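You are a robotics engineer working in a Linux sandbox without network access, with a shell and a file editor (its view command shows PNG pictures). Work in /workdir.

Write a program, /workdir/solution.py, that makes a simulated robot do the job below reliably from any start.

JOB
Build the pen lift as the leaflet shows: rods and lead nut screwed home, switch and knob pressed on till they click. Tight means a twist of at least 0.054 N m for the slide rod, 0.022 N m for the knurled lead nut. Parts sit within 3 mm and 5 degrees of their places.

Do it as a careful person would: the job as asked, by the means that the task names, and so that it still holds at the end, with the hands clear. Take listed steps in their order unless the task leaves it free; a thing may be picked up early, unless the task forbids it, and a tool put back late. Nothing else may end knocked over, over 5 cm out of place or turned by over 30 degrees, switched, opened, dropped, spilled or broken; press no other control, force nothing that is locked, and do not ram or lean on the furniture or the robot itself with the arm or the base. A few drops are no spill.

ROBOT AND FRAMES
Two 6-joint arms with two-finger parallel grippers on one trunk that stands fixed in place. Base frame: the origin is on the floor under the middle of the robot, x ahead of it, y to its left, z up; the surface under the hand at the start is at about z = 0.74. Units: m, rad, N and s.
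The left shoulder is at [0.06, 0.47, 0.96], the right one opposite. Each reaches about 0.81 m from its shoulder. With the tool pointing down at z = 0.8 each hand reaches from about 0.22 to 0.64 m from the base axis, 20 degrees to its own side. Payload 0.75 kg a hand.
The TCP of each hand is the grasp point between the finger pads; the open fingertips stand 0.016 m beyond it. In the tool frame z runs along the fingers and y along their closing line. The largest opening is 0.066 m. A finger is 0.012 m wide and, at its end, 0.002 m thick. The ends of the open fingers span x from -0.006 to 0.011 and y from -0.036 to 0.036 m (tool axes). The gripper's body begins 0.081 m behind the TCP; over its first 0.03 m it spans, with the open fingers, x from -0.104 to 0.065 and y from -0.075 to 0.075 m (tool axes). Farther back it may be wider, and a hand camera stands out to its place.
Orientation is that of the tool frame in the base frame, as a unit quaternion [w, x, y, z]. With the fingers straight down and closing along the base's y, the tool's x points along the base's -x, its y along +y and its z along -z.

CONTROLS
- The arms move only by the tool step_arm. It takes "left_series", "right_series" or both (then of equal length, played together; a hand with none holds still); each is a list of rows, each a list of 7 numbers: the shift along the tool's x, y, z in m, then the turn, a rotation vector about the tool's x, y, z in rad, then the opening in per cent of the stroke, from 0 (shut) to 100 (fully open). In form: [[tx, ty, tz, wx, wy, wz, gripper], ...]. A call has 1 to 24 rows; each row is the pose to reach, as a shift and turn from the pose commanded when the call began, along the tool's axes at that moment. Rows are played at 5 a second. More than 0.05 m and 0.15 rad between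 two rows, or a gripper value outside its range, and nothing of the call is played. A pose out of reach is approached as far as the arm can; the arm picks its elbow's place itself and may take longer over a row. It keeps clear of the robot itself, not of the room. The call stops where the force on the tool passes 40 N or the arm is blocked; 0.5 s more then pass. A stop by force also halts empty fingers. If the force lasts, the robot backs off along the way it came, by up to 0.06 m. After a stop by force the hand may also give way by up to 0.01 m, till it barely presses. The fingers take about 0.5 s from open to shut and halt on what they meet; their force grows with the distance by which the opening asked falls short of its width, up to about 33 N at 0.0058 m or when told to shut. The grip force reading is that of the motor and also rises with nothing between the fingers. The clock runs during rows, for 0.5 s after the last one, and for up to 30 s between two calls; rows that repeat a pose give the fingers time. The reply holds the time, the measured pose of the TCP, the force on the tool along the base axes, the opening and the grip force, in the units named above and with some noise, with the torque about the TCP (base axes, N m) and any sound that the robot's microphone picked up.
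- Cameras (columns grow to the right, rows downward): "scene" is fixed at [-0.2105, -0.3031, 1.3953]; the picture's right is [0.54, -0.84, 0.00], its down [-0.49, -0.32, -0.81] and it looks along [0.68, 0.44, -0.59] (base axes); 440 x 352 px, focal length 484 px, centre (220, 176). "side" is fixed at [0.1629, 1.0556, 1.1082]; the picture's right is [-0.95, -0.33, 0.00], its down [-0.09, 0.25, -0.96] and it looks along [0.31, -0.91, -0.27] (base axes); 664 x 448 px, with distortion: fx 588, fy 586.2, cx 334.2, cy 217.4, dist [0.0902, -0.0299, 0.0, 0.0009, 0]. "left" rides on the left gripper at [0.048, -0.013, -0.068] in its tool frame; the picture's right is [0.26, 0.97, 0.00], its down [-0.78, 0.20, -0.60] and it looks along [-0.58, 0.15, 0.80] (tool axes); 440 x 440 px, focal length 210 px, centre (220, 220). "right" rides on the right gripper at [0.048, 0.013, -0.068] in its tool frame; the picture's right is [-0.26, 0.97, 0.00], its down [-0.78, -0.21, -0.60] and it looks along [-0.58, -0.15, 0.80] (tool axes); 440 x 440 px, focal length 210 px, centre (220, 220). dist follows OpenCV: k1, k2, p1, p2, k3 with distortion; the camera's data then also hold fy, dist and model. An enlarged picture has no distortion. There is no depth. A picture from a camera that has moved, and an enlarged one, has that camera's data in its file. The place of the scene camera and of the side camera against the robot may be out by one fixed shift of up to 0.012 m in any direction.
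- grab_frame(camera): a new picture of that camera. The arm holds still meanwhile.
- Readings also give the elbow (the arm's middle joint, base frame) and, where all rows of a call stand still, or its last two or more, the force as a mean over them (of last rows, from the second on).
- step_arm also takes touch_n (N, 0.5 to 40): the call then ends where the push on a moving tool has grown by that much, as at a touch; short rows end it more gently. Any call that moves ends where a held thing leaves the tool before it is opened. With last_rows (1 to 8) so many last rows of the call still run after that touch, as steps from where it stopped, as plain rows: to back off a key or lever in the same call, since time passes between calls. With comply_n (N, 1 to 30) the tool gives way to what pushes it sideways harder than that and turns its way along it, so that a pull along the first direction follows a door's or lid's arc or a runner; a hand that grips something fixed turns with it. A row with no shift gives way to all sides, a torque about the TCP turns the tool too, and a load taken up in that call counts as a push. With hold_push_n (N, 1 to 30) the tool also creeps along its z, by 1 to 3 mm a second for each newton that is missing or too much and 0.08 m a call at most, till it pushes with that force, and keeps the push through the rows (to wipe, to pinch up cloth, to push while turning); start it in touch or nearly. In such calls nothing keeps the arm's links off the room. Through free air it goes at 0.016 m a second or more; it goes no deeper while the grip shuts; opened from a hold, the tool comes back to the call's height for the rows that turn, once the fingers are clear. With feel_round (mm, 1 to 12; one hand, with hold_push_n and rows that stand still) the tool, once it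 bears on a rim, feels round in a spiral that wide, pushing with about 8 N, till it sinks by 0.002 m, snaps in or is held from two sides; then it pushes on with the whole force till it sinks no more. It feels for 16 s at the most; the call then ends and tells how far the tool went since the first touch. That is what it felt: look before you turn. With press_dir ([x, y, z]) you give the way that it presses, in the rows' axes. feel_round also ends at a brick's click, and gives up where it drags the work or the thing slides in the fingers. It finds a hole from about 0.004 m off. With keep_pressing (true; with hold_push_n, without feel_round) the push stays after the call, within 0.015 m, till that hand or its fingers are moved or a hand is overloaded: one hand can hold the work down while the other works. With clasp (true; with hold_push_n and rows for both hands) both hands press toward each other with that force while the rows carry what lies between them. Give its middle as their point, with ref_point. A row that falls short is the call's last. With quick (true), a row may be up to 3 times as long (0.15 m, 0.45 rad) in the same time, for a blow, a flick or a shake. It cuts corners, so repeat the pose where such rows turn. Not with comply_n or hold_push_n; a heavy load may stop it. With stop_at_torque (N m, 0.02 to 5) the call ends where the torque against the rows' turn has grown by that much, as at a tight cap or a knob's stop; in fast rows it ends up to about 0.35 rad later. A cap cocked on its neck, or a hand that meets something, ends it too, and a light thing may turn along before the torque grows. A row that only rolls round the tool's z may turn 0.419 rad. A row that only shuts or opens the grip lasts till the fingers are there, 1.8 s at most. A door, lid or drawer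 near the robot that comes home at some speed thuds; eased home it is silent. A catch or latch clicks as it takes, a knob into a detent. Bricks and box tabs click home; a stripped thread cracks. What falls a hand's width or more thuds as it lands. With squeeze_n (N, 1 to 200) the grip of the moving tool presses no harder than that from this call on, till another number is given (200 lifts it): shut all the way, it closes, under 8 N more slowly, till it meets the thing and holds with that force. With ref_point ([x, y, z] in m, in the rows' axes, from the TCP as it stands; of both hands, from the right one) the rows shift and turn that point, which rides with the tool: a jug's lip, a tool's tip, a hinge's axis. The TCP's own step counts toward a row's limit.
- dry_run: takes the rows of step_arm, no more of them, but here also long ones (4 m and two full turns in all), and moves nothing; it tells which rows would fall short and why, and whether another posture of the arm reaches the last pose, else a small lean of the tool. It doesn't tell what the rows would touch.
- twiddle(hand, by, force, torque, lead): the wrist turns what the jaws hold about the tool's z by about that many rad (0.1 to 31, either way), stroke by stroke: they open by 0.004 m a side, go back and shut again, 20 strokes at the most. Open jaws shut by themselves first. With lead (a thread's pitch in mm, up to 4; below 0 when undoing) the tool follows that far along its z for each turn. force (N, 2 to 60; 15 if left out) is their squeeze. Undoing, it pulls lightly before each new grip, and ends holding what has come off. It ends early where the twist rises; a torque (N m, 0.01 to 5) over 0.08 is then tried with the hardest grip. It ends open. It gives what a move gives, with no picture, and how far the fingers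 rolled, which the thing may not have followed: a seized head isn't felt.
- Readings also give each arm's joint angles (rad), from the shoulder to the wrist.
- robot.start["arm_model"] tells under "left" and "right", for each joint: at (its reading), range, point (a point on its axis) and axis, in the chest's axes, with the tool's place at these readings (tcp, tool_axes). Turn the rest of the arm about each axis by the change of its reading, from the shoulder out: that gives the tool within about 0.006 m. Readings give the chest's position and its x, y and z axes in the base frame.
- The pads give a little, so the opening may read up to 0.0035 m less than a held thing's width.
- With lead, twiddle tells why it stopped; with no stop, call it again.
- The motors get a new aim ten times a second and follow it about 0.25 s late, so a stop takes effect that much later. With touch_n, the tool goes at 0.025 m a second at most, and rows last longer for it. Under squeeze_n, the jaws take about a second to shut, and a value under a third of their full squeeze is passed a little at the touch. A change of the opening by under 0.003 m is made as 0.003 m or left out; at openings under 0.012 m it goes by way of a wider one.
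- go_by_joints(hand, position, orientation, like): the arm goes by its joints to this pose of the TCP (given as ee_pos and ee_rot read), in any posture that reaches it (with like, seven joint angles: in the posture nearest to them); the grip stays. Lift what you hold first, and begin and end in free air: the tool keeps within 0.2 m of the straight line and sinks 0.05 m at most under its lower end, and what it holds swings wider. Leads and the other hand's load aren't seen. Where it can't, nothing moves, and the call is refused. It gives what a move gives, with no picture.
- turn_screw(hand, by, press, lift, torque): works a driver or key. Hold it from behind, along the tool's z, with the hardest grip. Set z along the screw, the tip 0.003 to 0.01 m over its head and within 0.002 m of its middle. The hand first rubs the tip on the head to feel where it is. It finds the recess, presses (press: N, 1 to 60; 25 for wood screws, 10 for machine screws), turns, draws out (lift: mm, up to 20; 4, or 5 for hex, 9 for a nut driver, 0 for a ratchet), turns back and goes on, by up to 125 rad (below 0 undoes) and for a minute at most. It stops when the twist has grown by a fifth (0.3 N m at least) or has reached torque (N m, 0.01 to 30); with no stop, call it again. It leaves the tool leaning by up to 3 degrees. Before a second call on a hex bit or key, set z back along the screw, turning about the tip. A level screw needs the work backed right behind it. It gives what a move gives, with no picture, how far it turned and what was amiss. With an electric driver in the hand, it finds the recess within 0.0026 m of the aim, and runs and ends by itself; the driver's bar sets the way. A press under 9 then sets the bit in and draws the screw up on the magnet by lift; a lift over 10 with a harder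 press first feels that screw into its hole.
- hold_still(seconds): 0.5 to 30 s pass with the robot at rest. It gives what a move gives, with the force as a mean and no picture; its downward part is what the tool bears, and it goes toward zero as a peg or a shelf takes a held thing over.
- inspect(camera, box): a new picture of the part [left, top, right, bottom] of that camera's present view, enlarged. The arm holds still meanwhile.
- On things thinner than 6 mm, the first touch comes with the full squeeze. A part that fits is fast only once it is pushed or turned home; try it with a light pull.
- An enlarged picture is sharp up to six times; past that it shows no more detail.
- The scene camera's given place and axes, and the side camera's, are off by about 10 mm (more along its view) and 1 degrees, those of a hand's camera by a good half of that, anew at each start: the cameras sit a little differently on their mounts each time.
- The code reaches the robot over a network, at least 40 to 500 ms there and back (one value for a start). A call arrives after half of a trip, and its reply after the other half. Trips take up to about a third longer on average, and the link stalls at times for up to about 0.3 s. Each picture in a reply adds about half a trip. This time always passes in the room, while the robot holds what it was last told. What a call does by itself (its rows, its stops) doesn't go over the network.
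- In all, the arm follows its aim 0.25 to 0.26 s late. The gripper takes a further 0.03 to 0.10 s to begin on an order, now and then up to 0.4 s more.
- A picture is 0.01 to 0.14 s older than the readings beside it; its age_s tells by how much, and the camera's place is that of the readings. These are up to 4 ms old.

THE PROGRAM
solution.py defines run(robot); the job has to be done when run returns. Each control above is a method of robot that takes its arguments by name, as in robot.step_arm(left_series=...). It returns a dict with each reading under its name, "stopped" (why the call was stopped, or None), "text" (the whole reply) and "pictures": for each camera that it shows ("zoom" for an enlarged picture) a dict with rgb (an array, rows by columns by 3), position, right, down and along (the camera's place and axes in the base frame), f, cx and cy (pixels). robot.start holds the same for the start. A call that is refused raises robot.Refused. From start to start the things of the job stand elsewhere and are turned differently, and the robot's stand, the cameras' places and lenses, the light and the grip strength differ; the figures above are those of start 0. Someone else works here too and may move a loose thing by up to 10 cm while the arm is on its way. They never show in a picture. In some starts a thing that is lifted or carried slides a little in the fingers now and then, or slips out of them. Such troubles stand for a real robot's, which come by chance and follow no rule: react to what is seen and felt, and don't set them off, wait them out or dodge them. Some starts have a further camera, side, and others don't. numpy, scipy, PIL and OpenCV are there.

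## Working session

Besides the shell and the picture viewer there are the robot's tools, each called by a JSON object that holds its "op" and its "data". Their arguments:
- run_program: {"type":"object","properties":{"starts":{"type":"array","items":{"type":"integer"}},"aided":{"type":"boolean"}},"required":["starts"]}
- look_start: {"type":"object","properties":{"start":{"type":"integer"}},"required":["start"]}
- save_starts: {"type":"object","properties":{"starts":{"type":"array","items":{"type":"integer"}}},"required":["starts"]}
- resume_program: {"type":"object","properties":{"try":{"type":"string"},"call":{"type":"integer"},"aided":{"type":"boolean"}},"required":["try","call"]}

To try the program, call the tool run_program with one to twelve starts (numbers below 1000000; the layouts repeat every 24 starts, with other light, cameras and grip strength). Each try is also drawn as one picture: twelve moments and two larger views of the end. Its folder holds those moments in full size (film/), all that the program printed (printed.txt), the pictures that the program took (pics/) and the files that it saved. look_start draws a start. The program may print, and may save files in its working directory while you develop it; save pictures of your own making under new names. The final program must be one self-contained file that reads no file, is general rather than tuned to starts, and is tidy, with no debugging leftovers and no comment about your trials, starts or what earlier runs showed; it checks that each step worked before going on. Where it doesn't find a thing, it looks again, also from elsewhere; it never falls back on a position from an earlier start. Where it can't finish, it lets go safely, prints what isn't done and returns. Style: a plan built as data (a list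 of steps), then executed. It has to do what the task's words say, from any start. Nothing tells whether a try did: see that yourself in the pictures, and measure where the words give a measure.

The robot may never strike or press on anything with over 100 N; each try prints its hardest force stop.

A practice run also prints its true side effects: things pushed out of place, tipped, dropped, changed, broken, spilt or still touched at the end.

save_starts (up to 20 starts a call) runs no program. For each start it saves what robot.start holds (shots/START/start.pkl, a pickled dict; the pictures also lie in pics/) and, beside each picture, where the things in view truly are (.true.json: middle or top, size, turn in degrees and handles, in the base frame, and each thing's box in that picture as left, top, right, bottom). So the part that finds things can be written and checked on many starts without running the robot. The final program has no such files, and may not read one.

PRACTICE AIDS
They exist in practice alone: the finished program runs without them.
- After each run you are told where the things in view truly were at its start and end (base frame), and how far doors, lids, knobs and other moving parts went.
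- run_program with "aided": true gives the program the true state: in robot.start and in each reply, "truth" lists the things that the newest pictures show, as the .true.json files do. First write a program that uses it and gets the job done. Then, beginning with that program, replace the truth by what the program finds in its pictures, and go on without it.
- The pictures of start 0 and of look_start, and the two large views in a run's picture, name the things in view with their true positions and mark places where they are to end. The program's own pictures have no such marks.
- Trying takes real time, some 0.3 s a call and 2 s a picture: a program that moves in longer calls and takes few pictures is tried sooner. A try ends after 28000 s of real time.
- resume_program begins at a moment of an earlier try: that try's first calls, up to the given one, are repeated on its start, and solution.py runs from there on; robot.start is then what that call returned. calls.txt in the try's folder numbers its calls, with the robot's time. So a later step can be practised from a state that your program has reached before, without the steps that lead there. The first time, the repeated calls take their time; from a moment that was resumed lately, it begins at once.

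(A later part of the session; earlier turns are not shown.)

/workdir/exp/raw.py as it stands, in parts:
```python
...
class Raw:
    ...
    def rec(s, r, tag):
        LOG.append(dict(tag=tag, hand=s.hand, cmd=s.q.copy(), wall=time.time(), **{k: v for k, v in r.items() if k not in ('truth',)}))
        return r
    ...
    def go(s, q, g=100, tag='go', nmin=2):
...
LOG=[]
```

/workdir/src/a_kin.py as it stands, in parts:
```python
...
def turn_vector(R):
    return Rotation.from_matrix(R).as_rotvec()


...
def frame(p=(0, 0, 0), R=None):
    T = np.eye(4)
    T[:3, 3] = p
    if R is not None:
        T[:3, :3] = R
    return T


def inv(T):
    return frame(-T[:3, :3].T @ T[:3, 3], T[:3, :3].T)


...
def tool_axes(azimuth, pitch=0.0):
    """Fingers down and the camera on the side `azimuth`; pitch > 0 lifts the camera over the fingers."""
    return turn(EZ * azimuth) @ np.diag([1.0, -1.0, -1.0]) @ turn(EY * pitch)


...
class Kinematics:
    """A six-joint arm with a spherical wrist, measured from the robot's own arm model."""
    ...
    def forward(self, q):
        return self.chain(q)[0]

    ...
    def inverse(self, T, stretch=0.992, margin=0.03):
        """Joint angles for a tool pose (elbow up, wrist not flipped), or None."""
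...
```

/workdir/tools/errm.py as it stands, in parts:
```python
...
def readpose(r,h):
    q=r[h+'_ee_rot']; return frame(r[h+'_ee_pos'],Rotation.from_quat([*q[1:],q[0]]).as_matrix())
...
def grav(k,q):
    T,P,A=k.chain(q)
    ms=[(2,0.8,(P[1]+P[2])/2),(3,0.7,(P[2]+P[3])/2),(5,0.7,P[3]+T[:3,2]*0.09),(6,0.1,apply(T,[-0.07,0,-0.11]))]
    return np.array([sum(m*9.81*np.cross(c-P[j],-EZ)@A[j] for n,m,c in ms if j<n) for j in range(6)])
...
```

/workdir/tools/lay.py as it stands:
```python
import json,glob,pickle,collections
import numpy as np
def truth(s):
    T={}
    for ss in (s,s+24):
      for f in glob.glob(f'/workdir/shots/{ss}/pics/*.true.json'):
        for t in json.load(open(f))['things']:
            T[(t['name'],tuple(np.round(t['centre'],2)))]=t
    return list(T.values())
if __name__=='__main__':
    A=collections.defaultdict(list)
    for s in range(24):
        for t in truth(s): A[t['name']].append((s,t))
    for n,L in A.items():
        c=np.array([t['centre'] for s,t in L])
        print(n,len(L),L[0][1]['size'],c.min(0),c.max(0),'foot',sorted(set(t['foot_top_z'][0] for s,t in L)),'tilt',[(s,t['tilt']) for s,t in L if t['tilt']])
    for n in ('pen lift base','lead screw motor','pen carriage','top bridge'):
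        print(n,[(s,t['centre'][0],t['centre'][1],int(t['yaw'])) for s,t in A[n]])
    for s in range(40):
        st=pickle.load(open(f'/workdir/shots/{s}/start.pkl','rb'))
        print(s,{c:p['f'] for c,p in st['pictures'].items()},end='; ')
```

View /workdir/view/leaf.png

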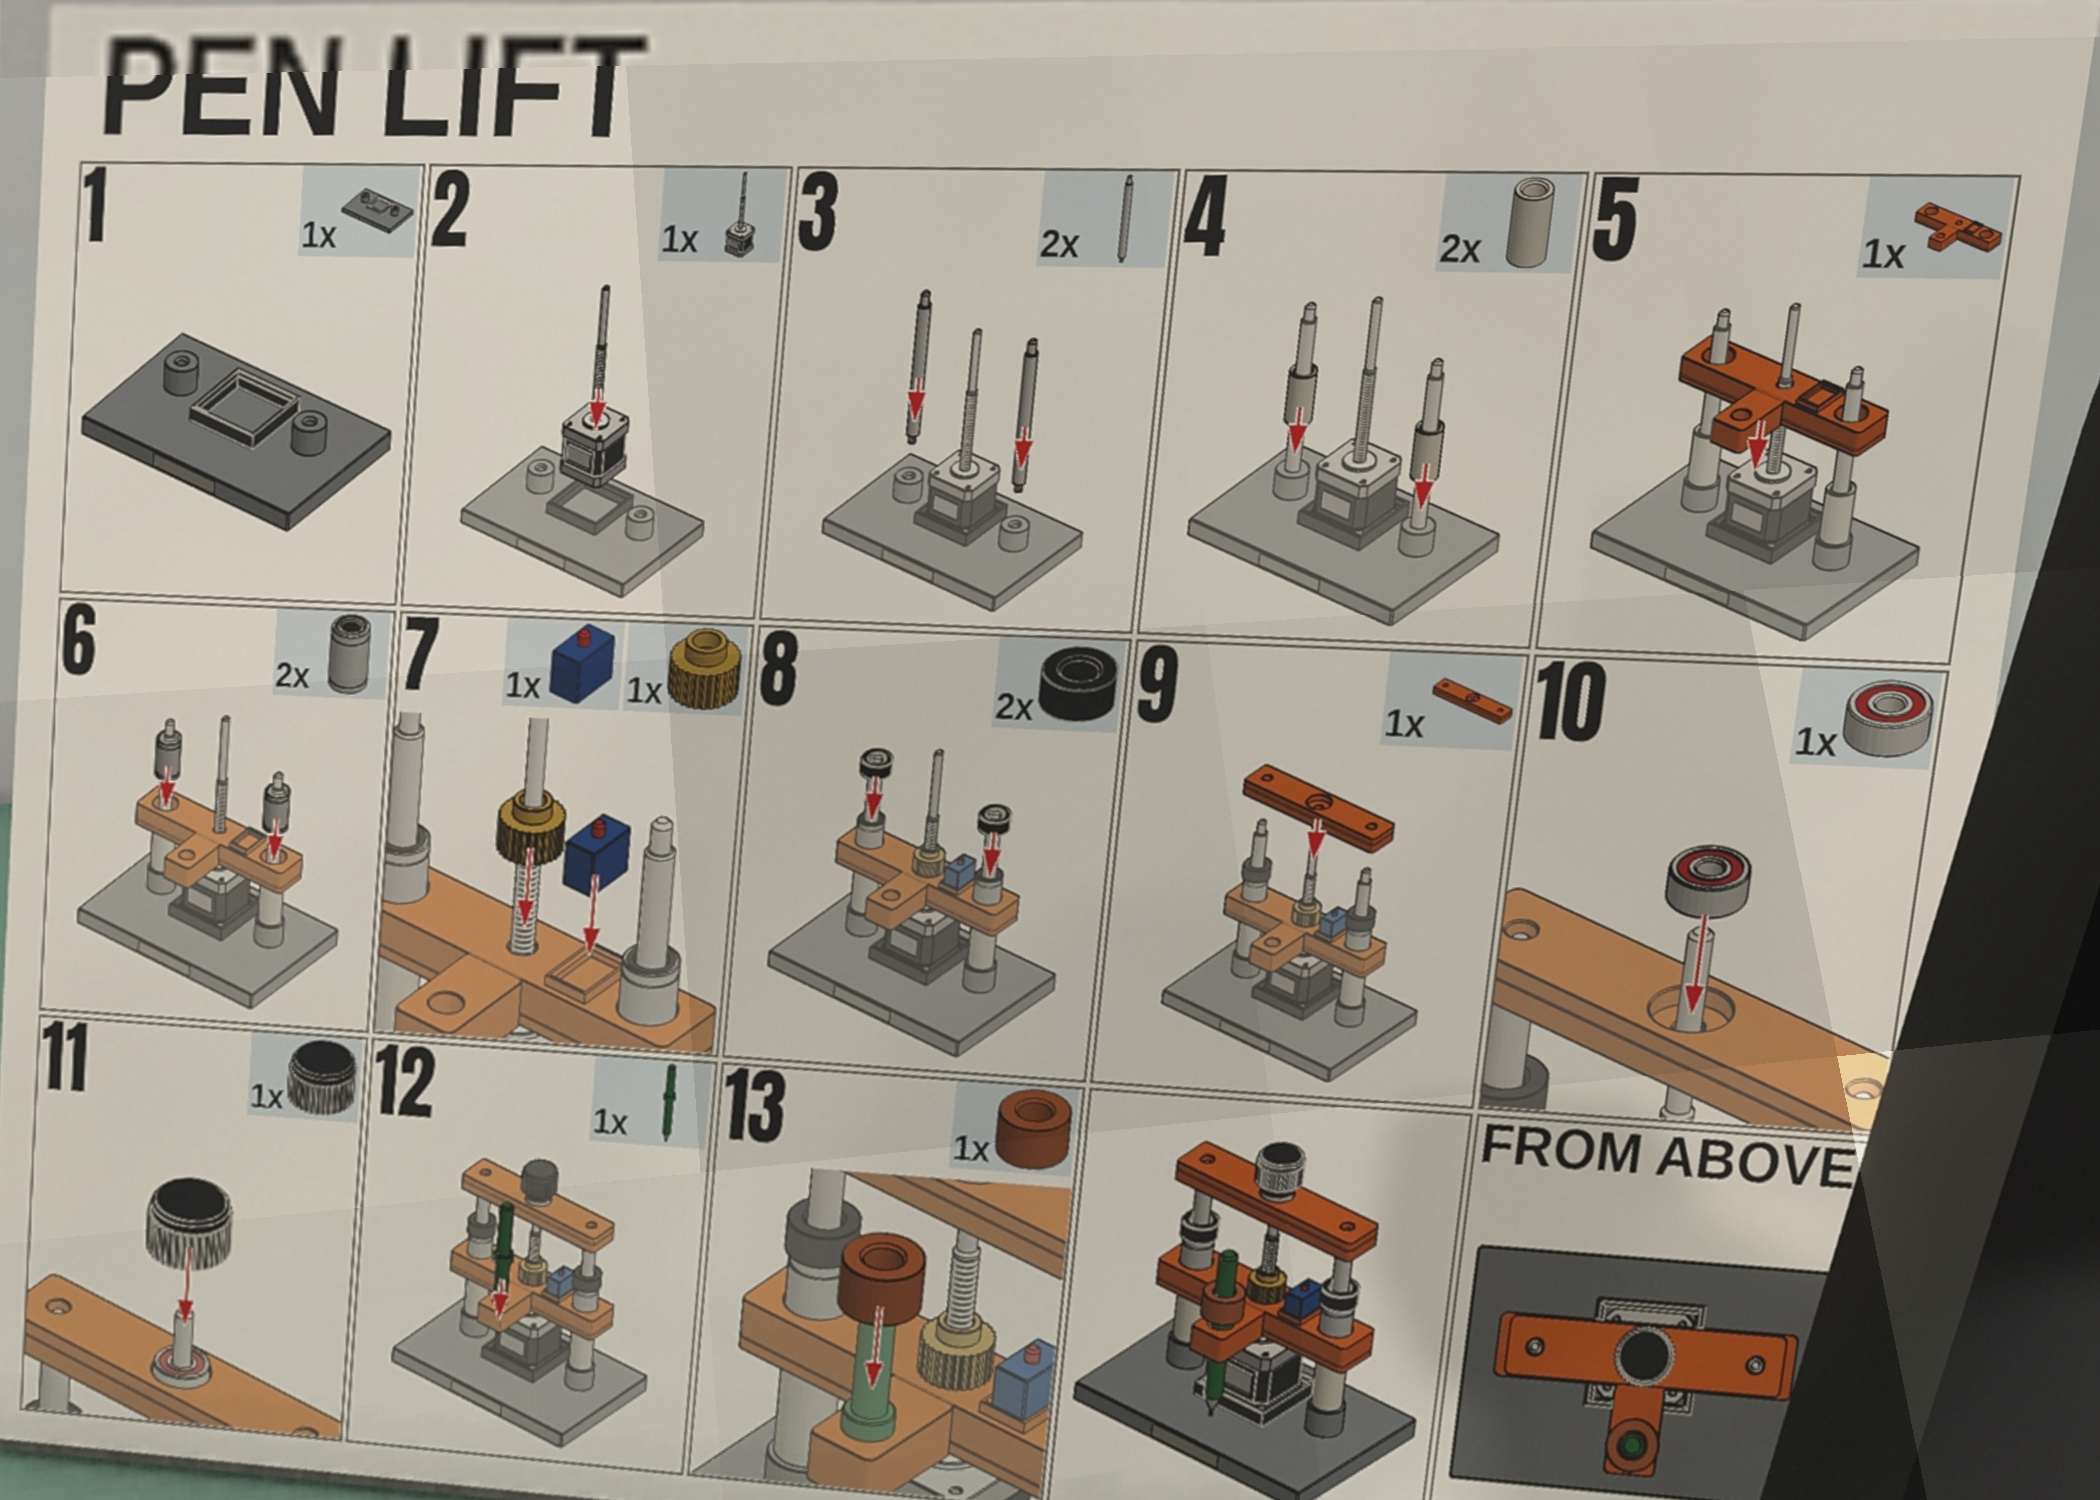

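View /workdir/start0/pics/000_scene.png

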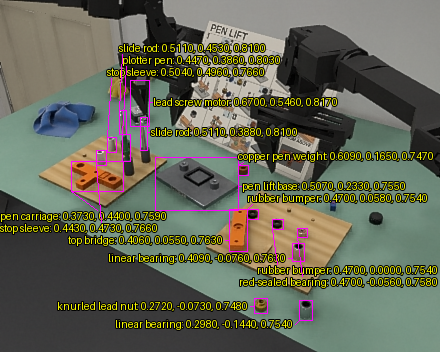

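```bash
cd /workdir && cat tools/tag.py tools/mont.py exp/e3.py tools/errl.py; python3 -c "
import pickle
L=pickle.load(open('runs/006_start0/log.pkl','rb'))
import collections
print(collections.Counter(r['tag'] for r in L))
"; python3 tools/lay.py | cut -c1-900
```

```text
import sys,pickle
sys.path.insert(0,'/workdir/tools')
from mont import mont
L=pickle.load(open(sys.argv[1]+'/log.pkl','rb'))['log']
S=[(i,r) for i,r in enumerate(L) if r['tag'] in sys.argv[4:] or str(i) in sys.argv[4:]]
mont([list(r['pictures'].values())[0]['rgb'][:,:,::-1].copy() for i,r in S],'view/m.png',int(sys.argv[2]),float(sys.argv[3]),['%d %s'%(i,r['tag']) for i,r in S])
import sys, cv2, numpy as np
def mont(files, out, cols=4, scale=1.0, labels=None):
    ims=[cv2.imread(f) if isinstance(f,str) else f for f in files]
    ims=[cv2.resize(i,None,fx=scale,fy=scale,interpolation=cv2.INTER_AREA if scale<1 else cv2.INTER_CUBIC) for i in ims]
    h=max(i.shape[0] for i in ims); w=max(i.shape[1] for i in ims)
    rows=(len(ims)+cols-1)//cols
    M=np.zeros((rows*h,cols*w,3),np.uint8)
    for k,i in enumerate(ims):
        r,c=divmod(k,cols); M[r*h:r*h+i.shape[0],c*w:c*w+i.shape[1]]=i
        l=labels[k] if labels else (files[k][-28:] if isinstance(files[k],str) else str(k))
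        cv2.putText(M,l,(c*w+3,r*h+12),0,0.4,(0,255,255),1)
    cv2.imwrite(out,M)
if __name__=='__main__':
    mont(sys.argv[4:],sys.argv[1],int(sys.argv[2]),float(sys.argv[3]))
def px(p, X):
    x=np.array([p['right'],p['down'],p['along']])@(np.array(X)-p['position']); return np.array([x[0]/x[2]*p['f']+p['cx'],x[1]/x[2]*p['f']+p['cy']]),x[2]
def box(c,s,W=440,H=440):
    s=min(max(s,74),min(W,H)); x=np.clip(c[0]-s/2,0,W-s); y=np.clip(c[1]-s/2,0,H-s); return [int(x),int(y),int(x)+int(s),int(y)+int(s)]
def play(s,qs,tag,g=100):
    T0=inv(s.k.forward(s.q)); rows=[]
    for q in qs:
        T=T0@s.k.forward(q); rows.append([*T[:3,3].tolist(),*turn_vector(T[:3,:3]).tolist(),g])
    s.q=qs[-1]
    return s.rec(s.robot.step_arm(**{s.hand+'_series': rows}),tag)
def run(robot):
    A={h:Raw(robot,h) for h in ('left','right')}
    rng=np.random.default_rng(int(robot.start['left_ee_pos'][0]*1e4))
    try:
      for h,o,sg in (('left','right',1),('right','left',-1)):
        A[o].go(A[o].k.inverse(frame([0.3,-sg*0.6,1.05],tool_axes(np.pi))))
        a=A[h]
        a.go(a.k.inverse(frame([0.4,0.7 if sg>0 else -0.25,0.95],tool_axes(np.pi,0.3))))
        for g in (100,70,40,20):
            a.go(a.q,g=g,nmin=5)
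            a.rec(robot.grab_frame(camera=h),'fw'); a.rec(robot.inspect(camera=h,box=[120,100,320,300]),'fz')
        for i in range(14):
            while True:
                p=np.array([rng.uniform(0.28,0.56),sg*rng.uniform(-0.1,0.55),rng.uniform(0.94,0.98)])
                out=np.arctan2(*(p-a.k.shoulder)[1::-1])
                q=a.k.inverse(frame(p,turn(-heading(out+np.pi/2)*rng.choice([0,0,0.3,0.7]))@tool_axes(rng.uniform(0,7))))
                if q is not None: break
            a.go(q)
            sgn=rng.choice([-1,1],6)
            for k in range(2):
                sgn=-sgn; d=sgn*np.array([.025,.06,.045,.025,.025,.025])
                play(a,[a.q+d*s for s in (.33,.67,1,1)],'slow')
      A['right'].go(A['right'].k.inverse(frame([0.33,-0.2,1.0],tool_axes(np.pi))))
      P=np.array([0.33,0.12,0.95]); a=A['left']; b=A['right']
      a.go(a.k.inverse(frame(P,tool_axes(np.pi))),g=30)
      b.go(b.k.inverse(frame([0.33,-0.02,0.975],tool_axes(-np.pi/2,-1.5))))
      for az in (np.pi,np.pi/2,np.pi*1.5):
        a.go(a.k.inverse(frame(P,tool_axes(az))),g=30)
        r=b.rec(robot.grab_frame(camera='right'),'ow'); c,z=px(r['pictures']['right'],P+EZ*0.025)
        b.rec(robot.inspect(camera='right',box=box(c,170)),'oz')
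        c,z=px(r['pictures']['right'],P-EZ*0.01)
        b.rec(robot.inspect(camera='right',box=box(c,74)),'oz')
    finally:
        pickle.dump(dict(log=LOG,start=robot.start),open('log.pkl','wb'))
src=open('/workdir/tools/errm.py').read(); exec(src[:src.index("if __name__")])
def lin(k,m,h):
    T,P,A=k.chain(m['q']); C=T@X[h]; c=C[:3,3]
    m['J']=np.vstack([np.cross(A,c-P).T,A.T]); m['Jh']=np.block([[T[:3,:3],np.zeros((3,3))],[np.zeros((3,3)),C[:3,:3]]])
    m['Jb']=np.block([[np.eye(3),np.cross(np.eye(3),c-k.shoulder).T],[np.zeros((3,3)),np.eye(3)]])
    m['Jt']=np.vstack([np.cross(np.eye(3),c-T[:3,3]).T,np.eye(3)])
    m['e']=err(k,m,np.zeros(6),np.zeros(6),h)
def solve(S,fn,ps=0.05):
    A=np.array([fn(m) for m in S]); W=np.array([m['W'] for m in S]); e=np.array([m['e'] for m in S]); w=np.ones(len(S))
    WA=W@A; We=(W@e[:,:,None])[:,:,0]
    for it in range(20):
        x=np.linalg.solve(np.einsum('n,nij,nik->jk',w,WA,WA)+np.eye(A.shape[2])/ps**2,np.einsum('n,nij,ni->j',w,WA,We))
        r=np.linalg.norm(We-WA@x,axis=1); w=1/(1+(r/np.median(r)/1.5)**2)/max(1,np.median(r)/2.4)**2
    return x,e-A@x,np.median(r)
if __name__=='__main__':
 for run in (('005_start0','006_start0'),('005_start24',),('005_start48',)):
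    for h in ('left','right'):
        k,S=data(run,h)
        for m in S: lin(k,m,h)
        for name,fn in (('off',lambda m:np.c_[m['Jh'],m['J']]),('g',lambda m:np.c_[m['Jh'],m['J'],m['J']*m['g']]),('g+back',lambda m:np.c_[m['Jh'],m['J'],m['J']*m['g'],m['J']*m['s']]),('g+base',lambda m:np.c_[m['Jh'],m['J'],m['J']*m['g'],m['Jb']]),('g+lin',lambda m:np.c_[m['Jh'],m['J'],m['J']*m['g'],m['J']*m['q']]),('g+sg',lambda m:np.c_[m['Jh'],m['J'],m['J']*m['g'],m['J']*np.tanh(m['g']/0.03)])):
            x,E,r=solve(S,fn)
            print(run[0][-7:],h[0],name,'chi %.1f'%r,'mad',(np.median(np.abs(E),0)*1480).round(1),(x*1000).round(1).reshape(-1,6).tolist()[(name!='g'):] if name in('g','g+sg') or '24' in run[0] else '')
pen lift base 24 [0.17, 0.11, 0.03] [0.419 0.018 0.755] [0.529 0.288 0.755] foot [0.74] tilt []
lead screw motor 24 [0.042, 0.042, 0.154] [0.335 0.03  0.761] [0.671 0.678 0.826] foot [0.74, 0.749] tilt [(5, 90)]
pen carriage 24 [0.14, 0.071, 0.02] [0.302 0.243 0.756] [0.428 0.599 0.759] foot [0.739, 0.749] tilt [(20, 5)]
stop sleeve 48 [0.018, 0.018, 0.034] [0.331 0.231 0.757] [0.703 0.618 0.766] foot [0.74, 0.749] tilt []
linear bearing 48 [0.019, 0.019, 0.029] [ 0.293 -0.335  0.749] [0.7   0.334 0.763] foot [0.736, 0.738, 0.74, 0.749] tilt [(10, 90), (12, 90)]
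rubber bumper 48 [0.022, 0.022, 0.01] [ 0.295 -0.316  0.745] [0.646 0.418 0.754] foot [0.738, 0.739, 0.74, 0.749] tilt [(5, 45), (15, 39), (18, 36), (22, 37)]
top bridge 24 [0.13, 0.028, 0.012] [ 0.322 -0.37   0.746] [0.631 0.116 0.764] foot [0.74, 0.741, 0.742, 0.748, 0.749, 0.753, 0.756, 0.757] tilt [(0, 7), (3, 3), (4, 12), (5, 2), (6, 3), (7, 13), (8, 16), (9, 20), (10, 12), (12, 15), (13, 11), (14, 4), (15, 25), (16, 6), (17, 5), (18, 4), (20, 13), (21, 5), (22, 8), (23, 4)]
red-sealed bearing 24 [0.019, 0.019, 0.008] [ 0.412 -0.256  0.758] [ 0.52  -0.006  0.758] foot [0.754] tilt []
plotter pen 24 [0.016, 0.016, 0.108] [0.367 0.186 0.803] [0.498 0.451 0.803] foot [0.749] tilt []
copper pen weight 24 [0.025, 0.025, 0.015] [ 0.295 -0.26   0.747] [0.659 0.186 0.756] foot [0.737, 0.739, 0.74, 0.749] tilt [(5, 28), (10, 39), (14, 29), (18, 26)]
slide rod 48 [0.01, 0.01, 0.123] [0.431 0.186 0.81 ] [0.567 0.519 0.81 ] foot [0.749] tilt []
knurled lead nut 24 [0.022, 0.022, 0.016] [ 0.269 -0.376  0.748] [0.621 0.232 0.757] foot [0.737, 0.738, 0.739, 0.74, 0.749] tilt [(12, 35), (19, 90), (22, 37)]
pen lift base [(0, 0.507, 0.233, -102), (1, 0.424, 0.192, -86), (2, 0.529, 0.044, -92), (3, 0.472, 0.175, -123), (4, 0.512, 0.207, -88), (5, 0.465, 0.105, -95), (6, 0.444, 0.182, -92), (7, 0.49, 0.181, -83), (8, 0.474, 0.241, -87), (9, 0.436, 0.075, -88), (10, 0.475, 0.223, -86), (11, 0.511, 0.135, -103), (12, 0.425, 0.288, -80), (13, 0.44, 0.171, -90), (14, 0.419, 0.072, -97), (15, 0.467, 0.213, -85), (16, 0.476, 0.131, -98), (17, 0.476, 0.131, -90), (18, 0.457, 0.184, -76), (19, 0.436, 0.169, -90), (20, 0.478, 0.245, -93), (21, 0.47, 0.018, -80), (22, 0.428, 0.173, -84), (23, 0.462, 0.27, -100)]
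lead screw motor [(0, 0.67, 0.546, -27), (1, 0.658, 0.515, 16), (2, 0.463, 0.475, 111), (3, 0.375, 0.579, 88), (4, 0.465, 0.615, -58), (5, 0.548, 0.148, 95), (6, 0.536, 0.533, 151), (7, 0.604, 0.54, -116), (8, 0.651, 0.543, 115), (9, 0.62, 0.347, -149), (10, 0.448, 0.612, 70), (11, 0.671, 0.481, -134), (12, 0.527, 0.678, -156), (13, 0.538, 0.321, -111), (14, 0.493, 0.455, 41), (15, 0.471, 0.619, -135), (16, 0.593, 0.327, -2), (17, 0.49, 0.446, 2), (18, 0.4, 0.519, -6), (19, 0.335, 0.579, 60), (20, 0.525, 0.558, 77), (21, 0.586, 0.03, 19), (22, 0.527, 0.573, -85), (23, 0.599, 0.626, -80)]
pen carriage [(0, 0.373, 0.44, -90), (1, 0.327, 0.399, -92), (2, 0.428, 0.281, -95), (3, 0.379, 0.468, -87), (4, 0.37, 0.434, -92), (5, 0.379, 0.435, 104), (6, 0.302, 0.412, -99), (7, 0.362, 0.417, 73), (8, 0.34, 0.505, -85), (9, 0.337, 0.292, -90), (10, 0.379, 0.429, -90), (11, 0.369, 0.34, -86), (12, 0.337, 0.492, -90), (13, 0.323, 0.394, -85), (14, 0.34, 0.326, -87), (15, 0.402, 0.441, -90), (16, 0.387, 0.342, -90), (17, 0.369, 0.337, -92), (18, 0.324, 0.403, -92), (19, 0.316, 0.343, -92), (20, 0.41, 0.599, -99), (21, 0.359, 0.243, -92), (22, 0.331, 0.384, -92), (23, 0.351, 0.523, 90)]
top bridge [(0, 0.406, 0.055, -153), (1, 0.388, -0.227, -174), (2, 0.631, 0.04, -90), (3, 0.377, -0.08, 92), (4, 0.405, 0.07, -90), (5, 0.43, -0.079, 136), (6, 0.404, -0.028, 151), (7, 0.386, 0.01, 113), (8, 0.365, 0.012, -77), (9, 0.372, -0.134, -95), (10, 0.382, 0.072, 90), (11, 0.406, -0.103, 77), (12, 0.494, 0.116, 47), (13, 0.337, 0.027, -74), (14, 0.322, -0.223, 66), (15, 0.417, 0.006, 17), (16, 0.595, -0.19, 123), (17, 0.428, -0.058, -17), (18, 0.37, -0.011, -120), (19, 0.385, 0.0, 88), (20, 0.404, 0.073, -144), (21, 0.42, -0.37, -85), (22, 0.331, -0.162, 58), (23, 0.38, -0.137, 100)]
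0 {'scene': 483.6, 'right': 210.1, 'left': 210.1, 'side': 588.0}; 1 {'scene': 441.5, 'right': 210.1, 'left': 210.1, 'side': 572.8}; 2 {'scene': 483.6, 'right': 210.1, 'left': 210.1, 'side': 609.2}; 3 {'scene': 466.3, 'right': 210.1, 'left': 210.1, 'side': 597.6}; 4 {'scene': 459.3, 'right': 210.1, 'left': 210.1, 'side': 484.7}; 5 {'scene': 378.7, 'right': 210.1, 'left': 210.1, 'side': 540.6}; 6 {'scene': 360.5, 'right': 210.1, 'left': 210.1, 'side': 566.0}; 7 {'scene': 389.3, 'right': 210.1, 'left': 210.1, 'side': 609.2}; 8 {'scene': 432.6, 'right': 210.1, 'left': 210.1, 'side': 592.9}; 9 {'scene': 401.9, 'right': 210.1, 'left': 210.1, 'side': 609.2}; 10 {'scene': 452.6, 'right': 210.1, 'left': 210.1, 'side': 593.6}; 11 {'scene': 390.8, 'right': 210.1, 'left': 210.1, 'side': 609.2}; 12 {'scene': 371.5, 'right': 210.1, 'left': 210.1, 'side': 575.4}; 13 {'scene': 447.2, 'right': 210.1, 'leTraceback (most recent call last):
  File "<string>", line 5, in <module>
    print(collections.Counter(r['tag'] for r in L))
          ~~~~~~~~~~~~~~~~~~~^^^^^^^^^^^^^^^^^^^^^
    self.update(iterable, **kwds)
    ~~~~~~~~~~~^^^^^^^^^^^^^^^^^^
    _count_elements(self, iterable)
    ~~~~~~~~~~~~~~~^^^^^^^^^^^^^^^^
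  File "<string>", line 5, in <genexpr>
    print(collections.Counter(r['tag'] for r in L))
                              ~^^^^^^^
TypeError: string indices must be integers, not 'str'
```

```bash
cd /workdir && python3 -c "
import pickle
L=pickle.load(open('runs/006_start0/log.pkl','rb'))['log']
import collections
print(collections.Counter(r['tag'] for r in L))
L=pickle.load(open('runs/007_start0/log.pkl','rb'))['log']
print(collections.Counter(r['tag'] for r in L))
print(L[5]['text']); print(L[30]['text'])
"; python3 tools/tag.py runs/007_start0 4 0.9 ow oz fw
```

```text
Counter({'go': 104, 'wide weight': 5, 'zoom weight': 5, 'wide base': 5, 'zoom base': 5, 'wide carriage': 5, 'zoom carriage': 5, 'wide sleeve': 5, 'zoom sleeve': 5, 'wide plotter': 5, 'zoom plotter': 5, 'wide rod': 5, 'zoom rod': 5, 'wide motor': 5, 'zoom motor': 5, 'wide bridge': 5, 'zoom bridge': 5, 'wide bumper': 5, 'zoom bumper': 5, 'wide red-': 5, 'zoom red-': 5, 'wide linear': 5, 'zoom linear': 5, 'wide nut': 5, 'zoom nut': 5, 'wide switch': 5, 'zoom switch': 5, 'wide knob': 5, 'zoom knob': 5, 'grip': 4, 'gripown': 4, 'sync': 2})
Counter({'slow': 56, 'go': 46, 'fw': 8, 'fz': 8, 'oz': 6, 'ow': 3, 'sync': 2})
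taken
clock: 74.7
left_ee_pos: [0.4406, 0.4506, 0.9682]
left_ee_rot: [0.084, 0.836, 0.528, 0.122]
left_ft_force: [-4.8, -1.2, 0.1]
left_torque: [0.05, -0.3, -0.01]
left_gripper_width: 0.0659
left_finger_force: 0.0
left_joint angles: [0.052, -0.061, 0.0, 1.986, -0.003, 0.92, -1.963]
left_elbow: [0.1011, 0.468, 1.263]
right_ee_pos: [0.3009, -0.5982, 1.0463]
right_ee_rot: [-0.009, 0.001, 1.0, 0.003]
right_ft_force: [0.6, -0.8, -0.1]
right_torque: [-0.03, 0.03, -0.02]
right_gripper_width: 0.0659
right_finger_force: 0.1
right_joint angles: [-0.487, -0.271, 0.0, 1.906, -0.002, 1.525, -0.487]
right_elbow: [0.04, -0.459, 1.2649]
left joints allow a turn about the tool's z of: [1.047, -4.887]
chest position: [-0.0001, 0.0, 0.9598]
chest axes: [[1.0, 0.0, 0.0], [0.0, 1.0, 0.0], [0.0, 0.0, 1.0]]
```

View /workdir/view/m.png

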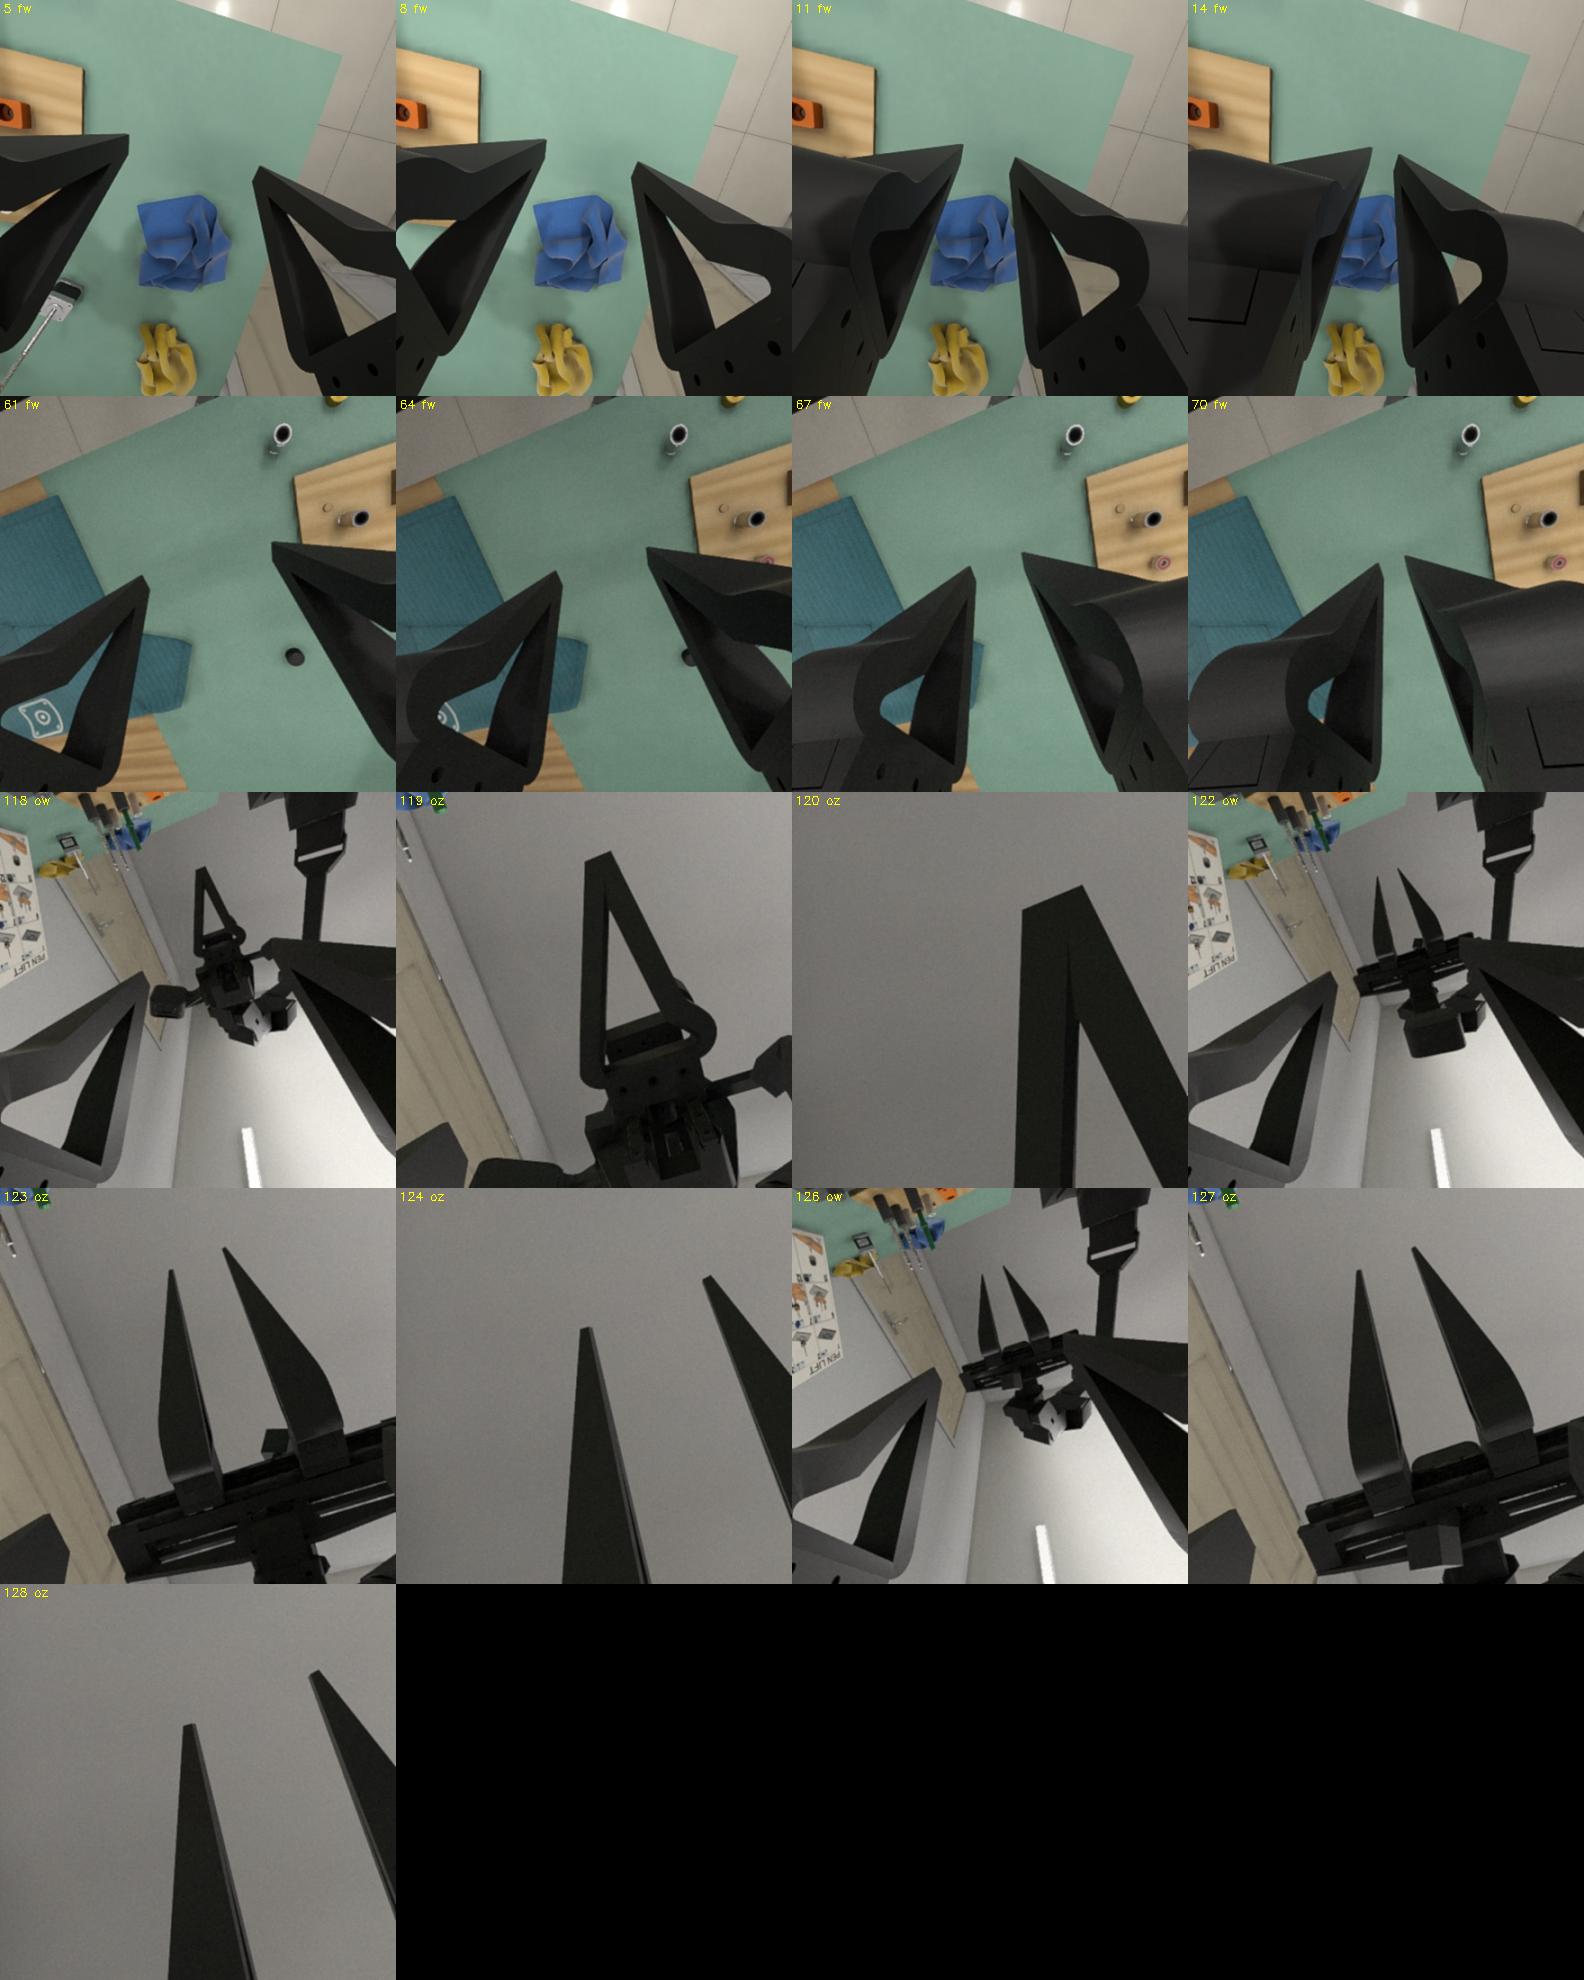

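```bash
cd /workdir && cat > tools/fr2.py <<'E'
src=open('/workdir/tools/errm.py').read(); exec(src[:src.index("if __name__")])
np.set_printoptions(precision=1)
for run in ('007_start0',):
  D=pickle.load(open(f'runs/{run}/log.pkl','rb'))
  for h in ('left','right'):
    k=Kinematics(D['start'],h); print(k.zero*1000,k.upper,k.fore,k.hand,k.crank,k.low,k.high)
    S=[r for r in D['log'] if r['tag']=='slow' and r['hand']==h]
    for a,b in zip(S[::2],S[1::2]):
        qa,qb=[k.inverse(readpose(r,h),1,-1) for r in (a,b)]
        ea,eb=qa-a['cmd'],qb-b['cmd']; s=np.sign(b['cmd']-a['cmd'])
        qj=np.array(b[h+'_joint angles'])[k.JOINTS]
        print(qb,'sag',(ea+eb)*500,'h',(ea-eb)*s*500,'g',grav(k,qb)[1:5],'jr',(qj-qb)*1000)
E
python3 tools/fr2.py
```

```text
[ 0.2 -0.1  0.2 -0.5 -0.6  1. ] 0.30583886280196637 0.3 0.19971286888931317 0.19601898851003827 [-3.1 -1.8  0.  -3.1 -1.8 -3.1] [3.1 1.2 3.1 3.1 2.2 3.1]
[ 0.8  0.5  1.3  0.   1.4 -1.4] sag [-0.1 25.   6.4 -1.4  1.9 -1.6] h [ 1.7 19.5  8.3  2.1  2.8  2.6] g [ 6.8  3.3 -0.1 -0. ] jr [ 0.7 -0.6  0.5 -0.7 -1.3 -0. ]
[0.4 0.4 1.3 0.  1.4 0.8] sag [-0.1 24.3  5.9  1.2 -0.5  0.7] h [ 4.  21.2  8.6  3.5  4.8  2.9] g [6.6 3.3 0.  0. ] jr [ 0.3 -0.9 -0.   0.3  1.2 -1.1]
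[ 1.   0.7  0.9  0.   1.6 -1.4] sag [-0.3 25.6  9.2  1.6 -1.6 -1.1] h [ 3.  22.2  6.2  2.9  1.5  1.1] g [ 7.9  3.3 -0.1 -0. ] jr [ 0.2 -0.8  2.  -1.6 -0.9 -0.4]
[ 0.9  0.7  1.1 -0.   0.7  2. ] sag [ 0.2 31.7  3.4 -1.5  6.   1.4] h [ 1.3 26.7 13.4  8.4  1.8 -3.2] g [8.  3.7 0.1 0.4] jr [ 0.5 -0.9  0.   0.9 -1.2 -2.1]
[ 0.1 -0.1  2.  -0.   0.9 -2. ] sag [-0.2 20.7  3.6  1.2  5.  -0.1] h [ 7.2 16.   4.   6.1  6.7  6.4] g [ 4.1  3.4 -0.1  0.2] jr [-1.   0.1  0.4  1.9  0.3 -3.4]
[ 0.8  0.9  0.5 -0.   1.7  1.8] sag [ 1.7 37.3 -8.3  0.9 10.8  0.6] h [ 1.7 20.5 -1.7  2.5  0.7  6.1] g [ 8.4  3.3  0.1 -0. ] jr [ 0.2  1.2 -3.8  1.6  2.6 -1.8]
[0.6 0.4 1.5 0.  0.5 2.9] sag [-1.2 23.7  9.1  1.3 -0.8 -4.5] h [ 1.3 21.   8.9  0.1  0.7  4.7] g [6.8 3.5 0.  0.4] jr [ 0.9 -1.   2.2 -3.4 -4.2  3.2]
[0.5 0.4 1.4 0.  1.4 2.2] sag [-0.2 24.6  5.4  1.1  1.7  1.4] h [ 1.1 18.3 11.   1.8  1.   2.7] g [ 6.6  3.2  0.1 -0.1] jr [-0.  -0.   1.1 -0.8 -1.7 -0.9]
[ 1.1  0.8  0.8 -0.   1.3 -1. ] sag [-0.2 24.9 13.7  0.2 -3.5  2.6] h [ 2.4 26.7  1.1  1.6  4.5  1.1] g [ 8.3  3.6 -0.1  0.2] jr [ 0.5  0.8 -2.  -1.6  1.2 -1. ]
[ 0.3 -0.4  2.4  0.   0.9 -0.7] sag [-0.5 11.5  4.1 -0.4  2.4 -3.8] h [ 2.4 13.   7.7  1.5  0.3  3.2] g [ 2.2  3.4 -0.   0.2] jr [-0.1  1.2 -0.9 -1.1  0.7 -0.7]
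[-0.2 -0.3  2.5  0.   0.3  1.7] sag [ -2.5  12.1   4.6  15.1   2.8 -15.4] h [ 3.9 10.5 10.1  9.8  8.9 11.6] g [2.6 3.2 0.1 0.4] jr [-1.6 -1.1  0.6  4.7 -1.3 -6.9]
[0.8 0.3 1.5 0.  1.3 0.4] sag [ 0.1 24.6  1.2  0.1  3.5 -1.7] h [ 2.8 18.7  6.2  2.2  5.2  2.7] g [6.2 3.3 0.  0. ] jr [ 0.5  0.5 -0.4 -0.3  0.6 -1.4]
[0.2 0.4 1.3 0.  1.4 0.8] sag [ 1.8 27.1 -0.3 -1.2  4.8 -0.1] h [ 2.4 18.3  5.5  2.   0.3  2.3] g [6.6 3.3 0.  0. ] jr [-1.1  2.1 -3.3  1.2  1.9  0.1]
[ 0.8  0.2  1.7 -0.   0.9  2.9] sag [ 1.  22.2  1.4 -2.4  4.5  2. ] h [ 2.5 17.8  6.3  1.8  0.7  1. ] g [5.7 3.2 0.  0.1] jr [-0.1 -0.   0.7  1.2 -0.5 -0.3]
[ 0.1 -0.2  0.5 -0.5 -0.7  0.9] 0.3058813005072392 0.3 0.19972135589365497 0.1959737862988059 [-3.1 -1.8  0.  -3.1 -1.8 -3.1] [3.1 1.2 3.1 3.1 2.2 3.1]
[-0.1  0.1  1.9  0.   0.5 -2.2] sag [ 2.6 17.4  8.3 -5.5  3.5  7. ] h [ 4.4 14.3  4.9  6.1  1.4 -2.5] g [ 5.2  3.5 -0.1  0.4] jr [ 0.5 -0.1 -0.2 -0.6 -0.7  0. ]
[ 0.6 -0.1  2.2 -0.   0.4 -0.5] sag [ 0.6 16.7  5.2  0.3  2.6  0. ] h [ 0.4 11.9  6.1 -7.   8.1 10.6] g [ 4.2  3.4 -0.   0.5] jr [ 0.2 -0.1  0.6 -2.2  0.2  1.1]
[-0.1  0.2  1.6 -0.   1.3 -0.6] sag [-1.8 18.9  8.9 -0.2 -0.7 -3.8] h [ 1.7 19.8 11.   4.1  7.   3.8] g [ 5.7  3.3 -0.   0. ] jr [ 0.2  1.  -1.5  1.3  1.6 -0.1]
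[ 0.6  0.3  1.6 -0.   0.5  0. ] sag [ 1.5 22.5 12.1 -1.5 -1.5  3.7] h [ 3.8 18.7  7.9 -0.5  4.8 -1.4] g [6.5 3.6 0.  0.5] jr [ 0.3  0.3 -0.3 -3.   0.1  3.3]
[ 0.8 -0.2  2.2  0.   0.8 -2.8] sag [ 0.6 14.6  4.9  0.3  1.  -0.4] h [ 2.3 15.5  9.2 -0.9  3.9  3.9] g [ 3.4  3.2 -0.   0.1] jr [ 0.7  0.1  0.1  0.8 -0.1 -0.3]
[ 0.6  0.6  1.2 -0.   1.4 -2.5] sag [ 2.6 22.8  7.7 -2.9 -1.2  1.9] h [ 2.1 21.9  2.2  1.1  1.   5.5] g [ 7.1  3.2 -0.  -0.1] jr [-0.3 -1.1 -0.1 -1.  -0.7 -1.5]
[ 0.2  0.   2.2 -0.   0.3 -2.2] sag [ 0.5 17.2  6.7  0.1  2.1 -0.3] h [  0.6  14.7   6.7  13.1   2.7 -11.5] g [ 4.4  3.2 -0.   0.4] jr [ 0.4  0.3  0.5 -3.  -0.6  1.4]
[ 0.7  0.3  1.6  0.   1.  -2.1] sag [-0.2 22.4  5.7 -1.1  3.5  1.7] h [ 1.7 20.   5.   1.5  1.3  4.3] g [ 6.1  3.3 -0.1  0.1] jr [-0.3 -0.8  1.9  1.6 -2.1 -1.3]
[ 1.1  0.5  1.1 -0.   1.5 -2.2] sag [-0.2 21.8 15.8 -0.9 -5.1 -0.3] h [ 3.5 19.8  5.8  1.8  3.5  3.3] g [ 7.1  3.3 -0.1 -0.1] jr [-0.4  0.9 -0.5 -0.2  1.1 -0.8]
[ 0.5  0.3  1.7 -0.   0.5  2.1] sag [ 0.4 24.8  6.1 -4.1 -0.3 -0.4] h [ 4.1 17.9  5.6  3.   6.3 -1.8] g [6.2 3.5 0.1 0.4] jr [ 0.7 -0.6  0.2  1.1  0.1 -3.3]
[ 0.3  0.4  1.3 -0.   1.4  0.2] sag [ 0.6 22.4  8.8 -0.3 -3.1 -1.5] h [ 1.1 20.4  8.1  3.   3.6  4.1] g [6.6 3.4 0.  0.1] jr [-0.4 -0.1  0.8  1.3 -0.3  0.1]
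[ 0.1 -0.2  2.1 -0.   0.9 -1.4] sag [-0.9 13.5  6.3 -0.   3.1 -1.1] h [ 2.2 13.2  7.1 -0.6  1.   2.7] g [ 3.4  3.4 -0.1  0.2] jr [-0.3 -1.2  0.2 -1.4  0.6 -2. ]
[ 0.3 -0.2  2.2  0.   0.9  1.5] sag [-4.1 11.6  5.4  1.3  5.4 -6.9] h [ 3.7 16.4  4.5  0.7  4.   0.6] g [3.1 3.2 0.1 0.2] jr [-1.1  0.4 -0.   1.  -3.2 -1.8]
[ 0.6  0.6  1.  -0.   1.5 -2.6] sag [-0.2 23.6 11.2 -1.2 -0.6 -1. ] h [ 2.6 20.3  4.5  0.2  1.2  5.1] g [ 7.4  3.3 -0.  -0.1] jr [-1.5 -0.7  0.8 -1.  -0.8 -2.8]
```

```bash
cd /workdir && cat > exp/e4.py <<'E'
def play(s,qs,tag,g=100):
    T0=inv(s.k.forward(s.q)); rows=[]
    for q in qs:
        T=T0@s.k.forward(q); rows.append([*T[:3,3].tolist(),*turn_vector(T[:3,:3]).tolist(),g])
    s.q=qs[-1]
    return s.rec(s.robot.step_arm(**{s.hand+'_series': rows}),tag)
def run(robot):
    a=Raw(robot,'left')
    try:
        q0=a.k.inverse(frame([0.42,0.2,0.96],tool_axes(np.pi)))
        sg=np.array([1,1,-1,1,1,1]); d=sg*np.array([.025,.06,.045,.025,.025,.025])
        a.go(q0-d); play(a,[q0-d/2,q0,q0,q0],'pre')
        for i in range(15): play(a,[a.q],'zero')
        for i in range(25): play(a,[a.q+sg*0.0004],'tiny')
        for i in range(15): play(a,[a.q+sg*0.002]*2,'small')
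        play(a,[a.q-sg*np.array([.003,.02,.008,.003,.003,.003])]*2,'relax')
        for i in range(10): play(a,[a.q],'zero2')
        for i in range(10):
            a.go(q0-d); play(a,[q0-d/2,q0,q0,q0],'rep')
    finally:
        pickle.dump(dict(log=LOG,start=robot.start),open('log.pkl','wb'))
E
cat src/a_kin.py exp/raw.py exp/e4.py > solution.py
```

```text
(no output)
```

{"op": "run_program", "data": {"starts": [0], "aided": true}}

```text
start 0: the program ran to its end; ended at 105 s after 89 calls; force stops 0; side effects: none; picture: runs/008_start0/film.png
truly, at the start (base frame, m): pen lift base middle [0.507, 0.233, 0.755], turned -102.0 degrees; lead screw motor middle [0.67, 0.546, 0.817], turned -27.0 degrees; pen carriage middle [0.373, 0.44, 0.759], turned -90.0 degrees; stop sleeve middle [0.504, 0.496, 0.766], turned -147.0 degrees; linear bearing middle [0.298, -0.144, 0.754], turned -13.0 degrees; rubber bumper middle [0.47, 0.058, 0.754], turned -90.0 degrees; stop sleeve middle [0.443, 0.473, 0.766], turned -90.0 degrees; linear bearing middle [0.409, -0.076, 0.763], turned 63.0 degrees; rubber bumper middle [0.47, 0.0, 0.754], turned -90.0 degrees; top bridge middle [0.406, 0.055, 0.763], turned -153.0 degrees; red-sealed bearing middle [0.47, -0.056, 0.758], turned -90.0 degrees; plotter pen middle [0.447, 0.386, 0.803], turned -90.0 degrees; copper pen weight middle [0.609, 0.165, 0.747], turned -172.0 degrees; slide rod middle [0.511, 0.453, 0.81], turned -90.0 degrees; slide rod middle [0.511, 0.388, 0.81], turned -90.0 degrees; knurled lead nut middle [0.272, -0.073, 0.748], turned 53.0 degrees
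truly, at the end (base frame, m): pen lift base middle [0.507, 0.233, 0.755], turned -102.0 degrees; lead screw motor middle [0.67, 0.546, 0.817], turned -27.0 degrees; pen carriage middle [0.373, 0.44, 0.759], turned -90.0 degrees; stop sleeve middle [0.504, 0.496, 0.766], turned -147.0 degrees; linear bearing middle [0.298, -0.144, 0.754], turned -13.0 degrees; rubber bumper middle [0.47, 0.058, 0.754], turned -90.0 degrees; stop sleeve middle [0.443, 0.473, 0.766], turned -90.0 degrees; linear bearing middle [0.409, -0.076, 0.763], turned 63.0 degrees; rubber bumper middle [0.47, 0.0, 0.754], turned -90.0 degrees; top bridge middle [0.406, 0.055, 0.763], turned -153.0 degrees; red-sealed bearing middle [0.47, -0.056, 0.758], turned -90.0 degrees; plotter pen middle [0.447, 0.386, 0.803], turned -90.0 degrees; copper pen weight middle [0.609, 0.165, 0.747], turned -172.0 degrees; slide rod middle [0.511, 0.453, 0.81], turned -90.0 degrees; slide rod middle [0.511, 0.388, 0.81], turned -90.0 degrees; knurled lead nut middle [0.272, -0.073, 0.748], turned 53.0 degrees
```

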